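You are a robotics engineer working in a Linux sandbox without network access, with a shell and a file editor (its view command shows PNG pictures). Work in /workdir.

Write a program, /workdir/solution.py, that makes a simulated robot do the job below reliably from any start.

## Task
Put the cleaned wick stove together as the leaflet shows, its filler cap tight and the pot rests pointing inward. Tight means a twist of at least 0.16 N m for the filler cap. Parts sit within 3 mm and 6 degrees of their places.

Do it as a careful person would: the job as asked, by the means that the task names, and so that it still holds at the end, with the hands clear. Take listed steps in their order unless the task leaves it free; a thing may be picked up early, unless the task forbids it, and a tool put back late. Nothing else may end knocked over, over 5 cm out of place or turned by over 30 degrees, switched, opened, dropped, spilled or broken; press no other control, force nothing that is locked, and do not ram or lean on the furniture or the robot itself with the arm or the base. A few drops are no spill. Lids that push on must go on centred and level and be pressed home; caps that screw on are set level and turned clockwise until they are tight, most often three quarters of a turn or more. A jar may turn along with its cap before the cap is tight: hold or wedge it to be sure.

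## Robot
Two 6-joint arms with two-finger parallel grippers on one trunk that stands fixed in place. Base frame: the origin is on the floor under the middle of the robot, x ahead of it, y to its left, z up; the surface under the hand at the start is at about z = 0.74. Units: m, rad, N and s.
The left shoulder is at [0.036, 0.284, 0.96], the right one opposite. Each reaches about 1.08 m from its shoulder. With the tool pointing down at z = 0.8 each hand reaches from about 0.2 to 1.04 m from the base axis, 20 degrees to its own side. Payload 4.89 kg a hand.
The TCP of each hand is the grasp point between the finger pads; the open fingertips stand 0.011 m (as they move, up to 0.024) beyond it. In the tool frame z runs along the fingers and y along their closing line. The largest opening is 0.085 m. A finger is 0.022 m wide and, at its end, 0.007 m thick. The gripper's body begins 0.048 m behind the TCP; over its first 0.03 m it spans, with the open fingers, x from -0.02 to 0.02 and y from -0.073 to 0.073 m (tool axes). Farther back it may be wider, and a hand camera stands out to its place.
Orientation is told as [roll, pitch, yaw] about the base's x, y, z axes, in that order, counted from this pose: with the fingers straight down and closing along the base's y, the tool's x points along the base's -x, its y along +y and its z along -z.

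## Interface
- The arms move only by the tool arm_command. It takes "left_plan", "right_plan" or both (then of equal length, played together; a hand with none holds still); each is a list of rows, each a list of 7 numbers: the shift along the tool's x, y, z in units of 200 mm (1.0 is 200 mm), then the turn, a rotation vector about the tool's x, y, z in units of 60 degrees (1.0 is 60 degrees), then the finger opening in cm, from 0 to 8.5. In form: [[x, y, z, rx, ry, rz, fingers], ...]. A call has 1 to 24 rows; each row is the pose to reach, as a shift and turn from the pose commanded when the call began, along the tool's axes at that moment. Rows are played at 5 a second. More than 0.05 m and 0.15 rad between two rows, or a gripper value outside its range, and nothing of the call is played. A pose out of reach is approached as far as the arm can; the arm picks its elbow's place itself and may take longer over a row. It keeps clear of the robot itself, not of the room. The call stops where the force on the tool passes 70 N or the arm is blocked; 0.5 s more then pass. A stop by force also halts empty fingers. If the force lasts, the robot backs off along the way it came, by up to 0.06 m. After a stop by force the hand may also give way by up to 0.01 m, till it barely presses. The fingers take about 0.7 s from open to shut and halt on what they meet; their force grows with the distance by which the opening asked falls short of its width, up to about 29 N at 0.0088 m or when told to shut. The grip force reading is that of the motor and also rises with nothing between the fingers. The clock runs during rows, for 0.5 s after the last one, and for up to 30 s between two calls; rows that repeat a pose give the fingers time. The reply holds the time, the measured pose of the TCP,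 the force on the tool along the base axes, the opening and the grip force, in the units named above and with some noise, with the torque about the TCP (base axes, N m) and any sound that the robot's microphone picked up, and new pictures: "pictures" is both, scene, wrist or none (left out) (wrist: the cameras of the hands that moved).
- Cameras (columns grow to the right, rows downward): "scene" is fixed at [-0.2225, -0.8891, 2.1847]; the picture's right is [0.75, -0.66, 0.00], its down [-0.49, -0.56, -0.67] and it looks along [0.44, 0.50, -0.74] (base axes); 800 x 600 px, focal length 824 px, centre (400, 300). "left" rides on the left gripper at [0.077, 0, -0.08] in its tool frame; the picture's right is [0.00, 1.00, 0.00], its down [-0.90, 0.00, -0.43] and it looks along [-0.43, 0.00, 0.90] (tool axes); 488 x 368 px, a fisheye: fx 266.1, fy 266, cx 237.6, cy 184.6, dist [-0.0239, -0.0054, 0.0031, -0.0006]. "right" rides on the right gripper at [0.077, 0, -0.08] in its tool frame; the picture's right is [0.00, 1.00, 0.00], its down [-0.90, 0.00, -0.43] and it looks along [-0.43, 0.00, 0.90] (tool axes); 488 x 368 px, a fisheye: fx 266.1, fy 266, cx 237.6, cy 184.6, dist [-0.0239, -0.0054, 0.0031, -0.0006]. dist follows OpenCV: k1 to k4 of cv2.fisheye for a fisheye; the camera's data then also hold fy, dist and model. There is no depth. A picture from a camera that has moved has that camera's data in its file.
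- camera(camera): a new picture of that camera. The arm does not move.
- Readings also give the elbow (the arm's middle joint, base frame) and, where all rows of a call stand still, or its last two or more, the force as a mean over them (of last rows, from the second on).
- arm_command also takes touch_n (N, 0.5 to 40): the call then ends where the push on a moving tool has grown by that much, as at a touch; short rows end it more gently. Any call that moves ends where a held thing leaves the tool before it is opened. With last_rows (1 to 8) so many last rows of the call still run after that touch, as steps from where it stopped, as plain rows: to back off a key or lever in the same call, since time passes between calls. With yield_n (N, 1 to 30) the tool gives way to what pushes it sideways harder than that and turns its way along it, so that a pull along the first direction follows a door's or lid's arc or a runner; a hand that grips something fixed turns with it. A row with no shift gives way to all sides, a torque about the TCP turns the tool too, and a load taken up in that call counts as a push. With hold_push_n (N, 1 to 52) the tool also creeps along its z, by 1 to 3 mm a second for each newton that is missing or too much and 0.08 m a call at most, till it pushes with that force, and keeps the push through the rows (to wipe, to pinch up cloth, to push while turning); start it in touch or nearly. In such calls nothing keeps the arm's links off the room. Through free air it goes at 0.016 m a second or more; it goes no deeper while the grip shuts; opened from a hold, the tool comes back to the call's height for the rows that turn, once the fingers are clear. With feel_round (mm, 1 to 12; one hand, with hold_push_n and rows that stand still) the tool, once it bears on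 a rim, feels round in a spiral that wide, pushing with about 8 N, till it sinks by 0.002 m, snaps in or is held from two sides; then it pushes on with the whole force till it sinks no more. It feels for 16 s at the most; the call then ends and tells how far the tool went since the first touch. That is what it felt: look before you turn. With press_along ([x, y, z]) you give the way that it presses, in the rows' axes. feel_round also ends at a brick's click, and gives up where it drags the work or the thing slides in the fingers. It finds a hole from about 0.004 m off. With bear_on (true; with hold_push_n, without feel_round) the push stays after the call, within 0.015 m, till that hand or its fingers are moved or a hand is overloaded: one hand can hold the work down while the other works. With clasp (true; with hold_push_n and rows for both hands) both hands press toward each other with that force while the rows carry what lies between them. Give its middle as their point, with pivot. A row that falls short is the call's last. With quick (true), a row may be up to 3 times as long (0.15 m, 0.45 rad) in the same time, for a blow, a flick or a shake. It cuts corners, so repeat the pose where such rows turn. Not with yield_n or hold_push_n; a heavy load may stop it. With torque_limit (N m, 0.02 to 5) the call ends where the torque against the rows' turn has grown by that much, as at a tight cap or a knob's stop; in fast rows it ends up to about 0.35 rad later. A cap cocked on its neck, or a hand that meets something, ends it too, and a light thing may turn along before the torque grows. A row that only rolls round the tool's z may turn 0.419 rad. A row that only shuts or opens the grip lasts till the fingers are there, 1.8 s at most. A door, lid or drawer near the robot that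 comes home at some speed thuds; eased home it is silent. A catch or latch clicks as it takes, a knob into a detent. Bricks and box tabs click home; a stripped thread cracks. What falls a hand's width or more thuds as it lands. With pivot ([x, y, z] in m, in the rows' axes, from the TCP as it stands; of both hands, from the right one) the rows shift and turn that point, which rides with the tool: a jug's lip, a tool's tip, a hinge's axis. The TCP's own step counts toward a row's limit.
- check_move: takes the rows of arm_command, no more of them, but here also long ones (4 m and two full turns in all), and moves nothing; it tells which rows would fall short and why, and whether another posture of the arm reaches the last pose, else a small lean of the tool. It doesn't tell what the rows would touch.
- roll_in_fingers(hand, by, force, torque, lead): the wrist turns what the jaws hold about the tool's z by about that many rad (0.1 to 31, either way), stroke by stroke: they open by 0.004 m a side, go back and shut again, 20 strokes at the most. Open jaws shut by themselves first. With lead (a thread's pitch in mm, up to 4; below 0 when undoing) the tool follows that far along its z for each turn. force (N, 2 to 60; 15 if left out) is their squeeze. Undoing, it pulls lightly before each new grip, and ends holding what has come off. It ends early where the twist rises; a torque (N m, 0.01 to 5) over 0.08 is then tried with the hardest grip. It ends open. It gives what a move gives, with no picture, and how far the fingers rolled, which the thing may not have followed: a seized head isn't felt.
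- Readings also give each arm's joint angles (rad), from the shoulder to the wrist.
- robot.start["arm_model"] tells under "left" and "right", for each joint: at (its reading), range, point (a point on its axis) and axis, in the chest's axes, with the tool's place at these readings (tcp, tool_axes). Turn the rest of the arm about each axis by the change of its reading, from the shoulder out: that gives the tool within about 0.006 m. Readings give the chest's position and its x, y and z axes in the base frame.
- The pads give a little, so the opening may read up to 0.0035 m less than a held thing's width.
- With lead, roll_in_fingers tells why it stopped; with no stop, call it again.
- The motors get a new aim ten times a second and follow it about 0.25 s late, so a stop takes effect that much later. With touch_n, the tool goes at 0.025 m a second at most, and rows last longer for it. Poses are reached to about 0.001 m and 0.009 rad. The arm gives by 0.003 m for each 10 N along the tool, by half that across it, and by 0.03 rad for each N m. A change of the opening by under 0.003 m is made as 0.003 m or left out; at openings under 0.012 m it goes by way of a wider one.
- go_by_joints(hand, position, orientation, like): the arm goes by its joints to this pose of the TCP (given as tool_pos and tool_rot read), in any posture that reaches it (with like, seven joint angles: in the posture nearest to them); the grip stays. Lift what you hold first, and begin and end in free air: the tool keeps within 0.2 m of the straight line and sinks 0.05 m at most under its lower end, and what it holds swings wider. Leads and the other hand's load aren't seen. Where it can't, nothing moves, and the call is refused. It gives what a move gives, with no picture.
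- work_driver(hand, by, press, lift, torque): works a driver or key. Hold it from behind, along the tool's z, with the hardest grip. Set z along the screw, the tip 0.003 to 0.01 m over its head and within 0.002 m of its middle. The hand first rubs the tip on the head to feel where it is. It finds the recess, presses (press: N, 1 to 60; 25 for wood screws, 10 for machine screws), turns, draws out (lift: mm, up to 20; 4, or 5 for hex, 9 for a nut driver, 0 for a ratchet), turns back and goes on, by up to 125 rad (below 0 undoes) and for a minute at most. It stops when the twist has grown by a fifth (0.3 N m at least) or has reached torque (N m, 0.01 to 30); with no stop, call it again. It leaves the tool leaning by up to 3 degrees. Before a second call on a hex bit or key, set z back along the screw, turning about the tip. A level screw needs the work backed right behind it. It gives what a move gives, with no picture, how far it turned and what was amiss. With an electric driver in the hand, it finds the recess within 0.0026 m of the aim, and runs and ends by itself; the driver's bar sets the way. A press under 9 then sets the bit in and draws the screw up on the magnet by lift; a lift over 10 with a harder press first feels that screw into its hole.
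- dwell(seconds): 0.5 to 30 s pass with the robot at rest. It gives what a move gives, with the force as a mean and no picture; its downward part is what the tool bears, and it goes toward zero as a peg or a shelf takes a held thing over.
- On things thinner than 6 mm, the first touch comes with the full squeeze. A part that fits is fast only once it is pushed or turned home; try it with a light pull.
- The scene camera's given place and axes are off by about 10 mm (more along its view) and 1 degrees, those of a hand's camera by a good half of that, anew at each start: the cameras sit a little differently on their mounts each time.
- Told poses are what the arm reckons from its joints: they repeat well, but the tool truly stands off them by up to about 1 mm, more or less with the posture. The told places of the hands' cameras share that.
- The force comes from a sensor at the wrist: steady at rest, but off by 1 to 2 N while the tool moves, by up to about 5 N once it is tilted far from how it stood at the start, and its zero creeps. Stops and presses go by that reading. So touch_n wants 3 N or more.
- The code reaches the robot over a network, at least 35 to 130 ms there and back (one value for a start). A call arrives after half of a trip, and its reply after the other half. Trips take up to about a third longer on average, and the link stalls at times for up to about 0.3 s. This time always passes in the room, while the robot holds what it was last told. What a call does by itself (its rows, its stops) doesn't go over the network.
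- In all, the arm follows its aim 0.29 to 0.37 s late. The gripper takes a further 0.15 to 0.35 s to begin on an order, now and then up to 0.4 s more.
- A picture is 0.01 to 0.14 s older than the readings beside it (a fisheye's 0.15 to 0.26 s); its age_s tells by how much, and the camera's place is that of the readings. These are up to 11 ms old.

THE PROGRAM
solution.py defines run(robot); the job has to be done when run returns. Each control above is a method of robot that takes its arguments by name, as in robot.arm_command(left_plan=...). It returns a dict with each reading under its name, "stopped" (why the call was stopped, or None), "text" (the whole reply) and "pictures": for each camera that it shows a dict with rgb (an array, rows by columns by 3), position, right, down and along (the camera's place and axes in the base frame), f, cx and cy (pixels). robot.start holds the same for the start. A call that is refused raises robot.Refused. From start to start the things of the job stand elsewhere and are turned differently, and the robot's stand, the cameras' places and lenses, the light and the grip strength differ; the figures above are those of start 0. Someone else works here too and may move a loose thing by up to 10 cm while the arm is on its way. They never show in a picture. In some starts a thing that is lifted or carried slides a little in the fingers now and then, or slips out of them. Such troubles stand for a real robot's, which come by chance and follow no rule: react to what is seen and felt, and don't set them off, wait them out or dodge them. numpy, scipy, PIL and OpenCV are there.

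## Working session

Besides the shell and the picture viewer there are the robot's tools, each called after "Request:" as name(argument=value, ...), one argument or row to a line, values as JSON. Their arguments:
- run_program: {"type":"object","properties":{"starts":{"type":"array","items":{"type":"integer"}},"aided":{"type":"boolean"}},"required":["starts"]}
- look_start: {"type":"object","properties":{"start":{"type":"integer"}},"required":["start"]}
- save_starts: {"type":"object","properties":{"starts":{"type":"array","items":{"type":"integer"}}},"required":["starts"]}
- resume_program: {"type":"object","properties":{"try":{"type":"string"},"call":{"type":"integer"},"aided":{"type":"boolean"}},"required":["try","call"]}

Start 0 reads:
t: 0.0
left_tool_pos: [0.5222, 0.204, 1.109]
left_tool_rot: [0.0, 0.0, 0.0]
left_wrist_force: [0.0, 0.0, 0.0]
left_ft_torque: [0.0, 0.0, 0.0]
left_grip_width: 0.0853
left_grasp_force: 0.1
left_joint angles: [0.171, 0.003, 0.0, 1.655, 1.658, 1.571, 0.171]
left_elbow: [0.06, 0.413, 1.3849]
right_tool_pos: [0.5785, -0.3555, 1.0117]
right_tool_rot: [0.0, 0.0, -0.001]
right_wrist_force: [0.0, 0.0, 0.0]
right_ft_torque: [0.0, 0.0, 0.0]
right_grip_width: 0.0853
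right_grasp_force: 0.0
right_joint angles: [-0.134, 0.082, 0.0, 1.826, 1.909, 1.571, -0.134]
right_elbow: [0.096, -0.4181, 1.3841]
chest position: [0.0, -0.0002, 0.9599]
chest axes: [[1.0, -0.0004, 0.0], [0.0004, 1.0, 0.0], [0.0, 0.0, 1.0]]
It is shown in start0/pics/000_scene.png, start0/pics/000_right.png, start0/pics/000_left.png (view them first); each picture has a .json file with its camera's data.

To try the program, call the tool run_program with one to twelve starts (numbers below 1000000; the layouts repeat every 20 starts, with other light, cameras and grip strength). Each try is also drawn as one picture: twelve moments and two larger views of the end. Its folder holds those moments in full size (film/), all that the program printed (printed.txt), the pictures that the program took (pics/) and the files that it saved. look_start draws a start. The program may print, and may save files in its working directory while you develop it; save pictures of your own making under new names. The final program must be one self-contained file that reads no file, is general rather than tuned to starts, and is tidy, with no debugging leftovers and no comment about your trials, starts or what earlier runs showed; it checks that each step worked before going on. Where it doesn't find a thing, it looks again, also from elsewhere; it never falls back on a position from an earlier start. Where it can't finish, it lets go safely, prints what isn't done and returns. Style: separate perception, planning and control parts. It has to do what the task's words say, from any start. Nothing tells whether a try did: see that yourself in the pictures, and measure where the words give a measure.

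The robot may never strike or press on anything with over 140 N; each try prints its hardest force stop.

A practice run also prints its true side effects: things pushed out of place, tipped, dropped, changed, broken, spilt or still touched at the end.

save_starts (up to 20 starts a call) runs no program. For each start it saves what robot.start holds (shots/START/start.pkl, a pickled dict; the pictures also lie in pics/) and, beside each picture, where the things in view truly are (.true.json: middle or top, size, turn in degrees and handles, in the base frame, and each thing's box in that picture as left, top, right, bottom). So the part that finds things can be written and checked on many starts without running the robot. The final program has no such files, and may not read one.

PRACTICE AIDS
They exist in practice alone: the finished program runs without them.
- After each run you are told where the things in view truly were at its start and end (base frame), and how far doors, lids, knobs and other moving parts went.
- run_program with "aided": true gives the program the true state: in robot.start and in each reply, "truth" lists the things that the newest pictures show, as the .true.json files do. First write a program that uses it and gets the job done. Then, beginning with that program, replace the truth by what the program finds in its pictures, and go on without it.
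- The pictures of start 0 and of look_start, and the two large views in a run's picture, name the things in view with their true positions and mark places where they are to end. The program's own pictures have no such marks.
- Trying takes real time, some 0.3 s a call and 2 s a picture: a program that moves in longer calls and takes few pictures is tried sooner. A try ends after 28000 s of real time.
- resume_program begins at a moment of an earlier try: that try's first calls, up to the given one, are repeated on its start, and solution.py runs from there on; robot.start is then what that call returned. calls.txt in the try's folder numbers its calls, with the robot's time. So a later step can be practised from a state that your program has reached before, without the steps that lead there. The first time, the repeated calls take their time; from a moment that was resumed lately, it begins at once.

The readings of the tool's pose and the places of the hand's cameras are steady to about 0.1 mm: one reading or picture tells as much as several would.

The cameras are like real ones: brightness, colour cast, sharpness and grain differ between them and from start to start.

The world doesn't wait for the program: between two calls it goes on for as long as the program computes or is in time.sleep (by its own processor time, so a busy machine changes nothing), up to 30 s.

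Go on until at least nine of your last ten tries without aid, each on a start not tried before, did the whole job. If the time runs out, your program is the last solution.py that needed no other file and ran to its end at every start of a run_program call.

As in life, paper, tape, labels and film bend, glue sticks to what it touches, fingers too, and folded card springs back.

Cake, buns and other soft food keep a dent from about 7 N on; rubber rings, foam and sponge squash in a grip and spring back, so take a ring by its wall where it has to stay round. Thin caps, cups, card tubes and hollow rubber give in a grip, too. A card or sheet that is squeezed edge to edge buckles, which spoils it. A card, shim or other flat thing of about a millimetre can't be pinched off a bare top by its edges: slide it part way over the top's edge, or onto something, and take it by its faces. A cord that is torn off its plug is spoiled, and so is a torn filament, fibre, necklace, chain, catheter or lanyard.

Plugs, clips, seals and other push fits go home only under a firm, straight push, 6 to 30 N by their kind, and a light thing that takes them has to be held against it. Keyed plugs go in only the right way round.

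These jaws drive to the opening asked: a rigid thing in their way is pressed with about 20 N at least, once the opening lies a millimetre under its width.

```bash
cd /workdir; ls -laR . | head -50; cat start0/pics/*.json; nproc; python3 -V; pip list 2>/dev/null
```

```text
.:
total 16
drwxr-xr-x  4 agent agent 4096 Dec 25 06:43 .
drwxr-xr-x 22 root  root  4096 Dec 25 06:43 ..
drwxr-xr-x  2 agent agent 4096 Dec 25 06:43 pics
drwxr-xr-x  3 agent agent 4096 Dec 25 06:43 start0

./pics:
total 8
drwxr-xr-x 2 agent agent 4096 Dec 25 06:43 .
drwxr-xr-x 4 agent agent 4096 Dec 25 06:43 ..

./start0:
total 12
drwxr-xr-x 3 agent agent 4096 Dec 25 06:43 .
drwxr-xr-x 4 agent agent 4096 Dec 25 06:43 ..
drwxr-xr-x 2 agent agent 4096 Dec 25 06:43 pics

./start0/pics:
total 1292
drwxr-xr-x 2 agent agent   4096 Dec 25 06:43 .
drwxr-xr-x 3 agent agent   4096 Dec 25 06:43 ..
-rw-r--r-- 1 agent agent    273 Jan  1  1970 000_left.json
-rw-r--r-- 1 agent agent 305338 Jan  1  1970 000_left.png
-rw-r--r-- 1 agent agent    276 Jan  1  1970 000_right.json
-rw-r--r-- 1 agent agent 251492 Jan  1  1970 000_right.png
-rw-r--r-- 1 agent agent    200 Jan  1  1970 000_scene.json
-rw-r--r-- 1 agent agent 738665 Jan  1  1970 000_scene.png
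{"position": [0.445, 0.2038, 1.1895], "right": [0.001, 1.0, -0.0007], "down": [0.9022, -0.0005, 0.4312], "along": [0.4312, -0.0011, -0.9022], "f": 266.1, "cx": 237.6, "cy": 184.6, "fy": 266.0, "dist": [-0.0239, -0.0054, 0.0031, -0.0006], "model": "fisheye", "age_s": 0.254}{"position": [0.5021, -0.3556, 1.0919], "right": [0.0015, 1.0, -0.0012], "down": [0.9024, -0.0008, 0.4308], "along": [0.4308, -0.0017, -0.9024], "f": 266.1, "cx": 237.6, "cy": 184.6, "fy": 266.0, "dist": [-0.0239, -0.0054, 0.0031, -0.0006], "model": "fisheye", "age_s": 0.208}{"position": [-0.2225, -0.8891, 2.1847], "right": [0.7501, -0.6613, 0.0], "down": [-0.4917, -0.5577, -0.6687], "along": [0.4422, 0.5016, -0.7435], "f": 824.2, "cx": 400.0, "cy": 300.0, "age_s": 0.113}2
Python 3.13.15
```

View /workdir/start0/pics/000_scene.png

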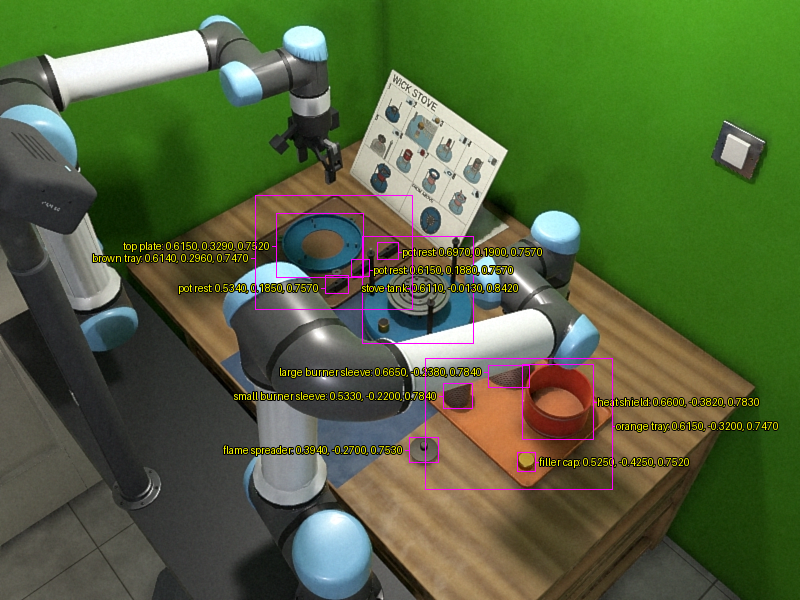

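View /workdir/start0/pics/000_right.png

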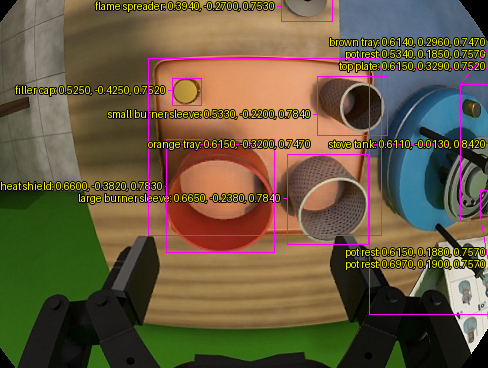

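View /workdir/start0/pics/000_left.png

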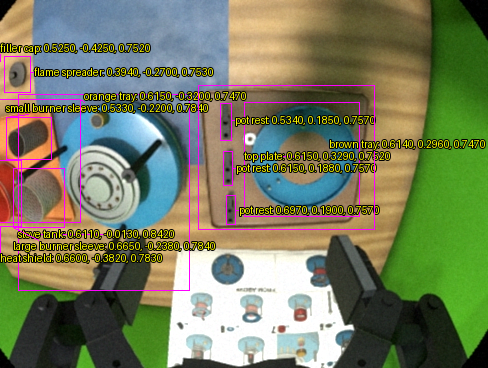

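Request:
save_starts(
  starts=[0,1,2,3,4,5,6,7,8,9,10,11,12,13,14,15,16,17,18,19],
)

```text
shots/0: start.pkl, pics/000_scene.true.json, pics/000_right.true.json, pics/000_left.true.json
shots/1: start.pkl, pics/000_scene.true.json, pics/000_right.true.json, pics/000_left.true.json
shots/2: start.pkl, pics/000_scene.true.json, pics/000_right.true.json, pics/000_left.true.json
shots/3: start.pkl, pics/000_scene.true.json, pics/000_right.true.json, pics/000_left.true.json
shots/4: start.pkl, pics/000_scene.true.json, pics/000_right.true.json, pics/000_left.true.json
shots/5: start.pkl, pics/000_scene.true.json, pics/000_right.true.json, pics/000_left.true.json
shots/6: start.pkl, pics/000_scene.true.json, pics/000_right.true.json, pics/000_left.true.json
shots/7: start.pkl, pics/000_scene.true.json, pics/000_right.true.json, pics/000_left.true.json
shots/8: start.pkl, pics/000_scene.true.json, pics/000_right.true.json, pics/000_left.true.json
shots/9: start.pkl, pics/000_scene.true.json, pics/000_right.true.json, pics/000_left.true.json
shots/10: start.pkl, pics/000_scene.true.json, pics/000_right.true.json, pics/000_left.true.json
shots/11: start.pkl, pics/000_scene.true.json, pics/000_right.true.json, pics/000_left.true.json
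shots/12: start.pkl, pics/000_scene.true.json, pics/000_right.true.json, pics/000_left.true.json
shots/13: start.pkl, pics/000_scene.true.json, pics/000_right.true.json, pics/000_left.true.json
shots/14: start.pkl, pics/000_scene.true.json, pics/000_right.true.json, pics/000_left.true.json
shots/15: start.pkl, pics/000_scene.true.json, pics/000_right.true.json, pics/000_left.true.json
shots/16: start.pkl, pics/000_scene.true.json, pics/000_right.true.json, pics/000_left.true.json
shots/17: start.pkl, pics/000_scene.true.json, pics/000_right.true.json, pics/000_left.true.json
shots/18: start.pkl, pics/000_scene.true.json, pics/000_right.true.json, pics/000_left.true.json
shots/19: start.pkl, pics/000_scene.true.json, pics/000_right.true.json, pics/000_left.true.json
```

Request:
look_start(
  start=1,
)

```text
t: 0.0
left_tool_pos: [0.5883, 0.3418, 1.1022]
left_tool_rot: [0.0, 0.0, -0.002]
left_wrist_force: [0.0, 0.0, 0.0]
left_ft_torque: [0.0, 0.0, 0.0]
left_grip_width: 0.0853
left_grasp_force: 0.0
left_joint angles: [-0.106, 0.063, 0.0, 1.609, 1.672, 1.571, -0.108]
left_elbow: [0.0881, 0.4161, 1.384]
right_tool_pos: [0.5567, -0.064, 1.0824]
right_tool_rot: [0.002, 0.0, -0.002]
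right_wrist_force: [0.0, 0.0, 0.0]
right_ft_torque: [0.0, 0.0, 0.0]
right_grip_width: 0.0853
right_grasp_force: 0.1
right_joint angles: [0.4, 0.253, 0.0, 1.436, 1.691, 1.569, 0.401]
right_elbow: [0.155, -0.372, 1.371]
chest position: [-0.0, -0.0001, 0.9599]
chest axes: [[1.0, -0.0004, 0.0], [0.0004, 1.0, 0.0], [0.0, 0.0, 1.0]]
pictures: runs/002_start1/pics/000_scene.png, runs/002_start1/pics/000_right.png, runs/002_start1/pics/000_left.png
```

```bash
cd /workdir; ls shots/0 shots/0/pics; cat shots/0/pics/000_scene.true.json; echo; python3 -c "
import pickle
d=pickle.load(open('shots/0/start.pkl','rb'))
for k,v in d.items():
    if k=='pictures':
        for c,p in v.items(): print(c,{a:(b if a!='rgb' else b.shape) for a,b in p.items()})
    else: print(k,repr(v))
"; python3 -c "
import numpy,scipy,cv2,PIL;print(numpy.__version__,scipy.__version__,cv2.__version__,PIL.__version__)"; free -g
```

```text
shots/0:
pics
start.pkl

shots/0/pics:
000_left.json
000_left.png
000_left.true.json
000_right.json
000_right.png
000_right.true.json
000_scene.json
000_scene.png
000_scene.true.json
{"time_s": 0.0, "things": [{"name": "stove tank", "centre": [0.611, -0.013, 0.842], "size": [0.246, 0.246, 0.205], "yaw": -90.0, "tilt": 0, "foot_top_z": [0.74, 0.945], "box": [362, 236, 473, 343]}, {"name": "small burner sleeve", "centre": [0.533, -0.22, 0.784], "size": [0.057, 0.057, 0.08], "yaw": 180.0, "tilt": 0, "foot_top_z": [0.744, 0.824], "box": [443, 383, 472, 408]}, {"name": "large burner sleeve", "centre": [0.665, -0.238, 0.784], "size": [0.095, 0.095, 0.08], "yaw": 180.0, "tilt": 0, "foot_top_z": [0.744, 0.824], "box": [488, 365, 529, 387]}, {"name": "flame spreader", "centre": [0.394, -0.27, 0.753], "size": [0.058, 0.058, 0.027], "yaw": -114.0, "tilt": 0, "foot_top_z": [0.74, 0.767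], "box": [409, 437, 438, 462]}, {"name": "heat shield", "centre": [0.66, -0.382, 0.783], "size": [0.133, 0.133, 0.078], "yaw": 180.0, "tilt": 0, "foot_top_z": [0.744, 0.822], "box": [522, 364, 593, 439]}, {"name": "top plate", "centre": [0.615, 0.329, 0.752], "size": [0.209, 0.217, 0.016], "yaw": -80.0, "tilt": 0, "foot_top_z": [0.744, 0.76], "box": [276, 213, 363, 277]}, {"name": "pot rest", "centre": [0.534, 0.185, 0.757], "size": [0.06, 0.014, 0.026], "yaw": 2.0, "tilt": 0, "foot_top_z": [0.744, 0.77], "box": [325, 275, 348, 293]}, {"name": "pot rest", "centre": [0.615, 0.188, 0.757], "size": [0.06, 0.014, 0.026], "yaw": 2.0, "tilt": 0, "foot_top_z": [0.744, 0.77], "box": [351, 259, 369, 276]}, {"name": "pot rest", "centre": [0.697, 0.19, 0.757], "size": [0.06, 0.014, 0.026], "yaw": 2.0, "tilt": 0, "foot_top_z": [0.744, 0.77], "box": [377, 242, 398, 259]}, {"name": "filler cap", "centre": [0.525, -0.425, 0.752], "size": [0.034, 0.034, 0.016], "yaw": 180.0, "tilt": 0, "foot_top_z": [0.744, 0.76], "box": [517, 452, 535, 471]}, {"name": "orange tray", "centre": [0.615, -0.32, 0.747], "size": [0.3, 0.27, 0.014], "yaw": -90.0, "tilt": 0, "foot_top_z": [0.74, 0.754], "box": [425, 358, 612, 489]}, {"name": "brown tray", "centre": [0.614, 0.296, 0.747], "size": [0.3, 0.27, 0.014], "yaw": -88.0, "tilt": 0, "foot_top_z": [0.74, 0.754], "box": [255, 195, 412, 309]}]}
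stopped None
text 't: 0.0\nleft_tool_pos: [0.5222, 0.204, 1.109]\nleft_tool_rot: [0.0, 0.0, 0.0]\nleft_wrist_force: [0.0, 0.0, 0.0]\nleft_ft_torque: [0.0, 0.0, 0.0]\nleft_grip_width: 0.0853\nleft_grasp_force: 0.1\nleft_joint angles: [0.171, 0.003, 0.0, 1.655, 1.658, 1.571, 0.171]\nleft_elbow: [0.06, 0.413, 1.3849]\nright_tool_pos: [0.5785, -0.3555, 1.0117]\nright_tool_rot: [0.0, 0.0, -0.001]\nright_wrist_force: [0.0, 0.0, 0.0]\nright_ft_torque: [0.0, 0.0, 0.0]\nright_grip_width: 0.0853\nright_grasp_force: 0.0\nright_joint angles: [-0.134, 0.082, 0.0, 1.826, 1.909, 1.571, -0.134]\nright_elbow: [0.096, -0.4181, 1.3841]\nchest position: [0.0, -0.0002, 0.9599]\nchest axes: [[1.0, -0.0004, 0.0], [0.0004, 1.0, 0.0], [0.0, 0.0, 1.0]]'
t 0.0
left_tool_pos [0.5222, 0.204, 1.109]
left_tool_rot [0.0, 0.0, 0.0]
left_wrist_force [0.0, 0.0, 0.0]
left_ft_torque [0.0, 0.0, 0.0]
left_grip_width 0.0853
left_grasp_force 0.1
left_joint angles [0.171, 0.003, 0.0, 1.655, 1.658, 1.571, 0.171]
left_elbow [0.06, 0.413, 1.3849]
right_tool_pos [0.5785, -0.3555, 1.0117]
right_tool_rot [0.0, 0.0, -0.001]
right_wrist_force [0.0, 0.0, 0.0]
right_ft_torque [0.0, 0.0, 0.0]
right_grip_width 0.0853
right_grasp_force 0.0
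right_joint angles [-0.134, 0.082, 0.0, 1.826, 1.909, 1.571, -0.134]
right_elbow [0.096, -0.4181, 1.3841]
chest position [0.0, -0.0002, 0.9599]
chest axes [[1.0, -0.0004, 0.0], [0.0004, 1.0, 0.0], [0.0, 0.0, 1.0]]
scene {'position': array([-0.2225, -0.8891,  2.1847]), 'right': array([ 0.7501, -0.6613,  0.    ]), 'down': array([-0.4917, -0.5577, -0.6687]), 'along': array([ 0.4422,  0.5016, -0.7435]), 'f': 824.2, 'cx': 400.0, 'cy': 300.0, 'age_s': 0.113, 'rgb': (600, 800, 3)}
right {'position': array([ 0.5021, -0.3556,  1.0919]), 'right': array([ 0.0015,  1.    , -0.0012]), 'down': array([ 9.024e-01, -8.000e-04,  4.308e-01]), 'along': array([ 0.4308, -0.0017, -0.9024]), 'f': 266.1, 'cx': 237.6, 'cy': 184.6, 'fy': 266.0, 'dist': array([-0.0239, -0.0054,  0.0031, -0.0006]), 'model': 'fisheye', 'age_s': 0.208, 'rgb': (368, 488, 3)}
left {'position': array([0.445 , 0.2038, 1.1895]), 'right': array([ 1.e-03,  1.e+00, -7.e-04]), 'down': array([ 9.022e-01, -5.000e-04,  4.312e-01]), 'along': array([ 0.4312, -0.0011, -0.9022]), 'f': 266.1, 'cx': 237.6, 'cy': 184.6, 'fy': 266.0, 'dist': array([-0.0239, -0.0054,  0.0031, -0.0006]), 'model': 'fisheye', 'age_s': 0.254, 'rgb': (368, 488, 3)}
arm_model {'left': {'at': [0.17069, 0.00349, 0.0, 1.65457, 1.65841, 1.5708, 0.17069], 'range': [[-2.96706, 2.96706], [-1.65806, 1.95477], [0.0, 0.0], [0.03491, 2.86234], [-1.15192, 4.76475], [-2.96706, 2.96706], [-3.05433, 3.05433]], 'point': [[0.06, 0.42, 0.0], [0.0366, 0.284, 0.0], [0.0366, 0.284, 0.0], [0.0603, 0.4128, 0.425], [0.4451, 0.3465, 0.3908], [0.4235, 0.2213, 0.3908], [0.5221, 0.2043, 0.2909]], 'axis': [[0.0, 0.0, -1.0], [0.1699, 0.9855, 0.0], [0.0, 0.0, 0.0], [0.1699, 0.9855, 0.0], [-0.1699, -0.9855, 0.0], [0.9855, -0.1699, 0.0004], [-0.0004, 0.0001, 1.0]], 'slides': [False, False, False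, False, False, False, False], 'tcp': [0.5222, 0.2043, 0.1488], 'tool_axes': [[-1.0, 0.0, -0.0004], [0.0, 1.0, -0.0001], [0.0004, -0.0001, -1.0]]}, 'right': {'at': [-0.13491, 0.08273, 0.0, 1.82561, 1.90869, 1.57115, -0.13439], 'range': [[-2.96706, 2.96706], [-1.65806, 1.95477], [0.0, 0.0], [0.03491, 2.86234], [-1.15192, 4.76475], [-2.96706, 2.96706], [-3.05433, 3.05433]], 'point': [[0.06, -0.42, 0.0], [0.0786, -0.2833, 0.0], [0.0786, -0.2833, 0.0], [0.0957, -0.4178, 0.4235], [0.4623, -0.4676, 0.2937], [0.4794, -0.3417, 0.2937], [0.5785, -0.3552, 0.1938]], 'axis': [[0.0, 0.0, 1.0], [0.1345, 0.9909, 0.0], [0.0, 0.0, 0.0], [0.1345, 0.9909, 0.0], [-0.1345, -0.9909, 0.0], [-0.9909, 0.1345, -0.0004], [0.0003, -0.0004, -1.0]], 'slides': [False, False, False, False, False, False, False], 'tcp': [0.5785, -0.3553, 0.0517], 'tool_axes': [[-1.0, 0.0006, -0.0003], [0.0006, 1.0, -0.0004], [0.0003, -0.0004, -1.0]]}}
2.3.5 1.16.1 4.12.0 12.3.0
               total        used        free      shared  buff/cache   available
Mem:               3           0           3           0           0           3
Swap:              0           0           0
```

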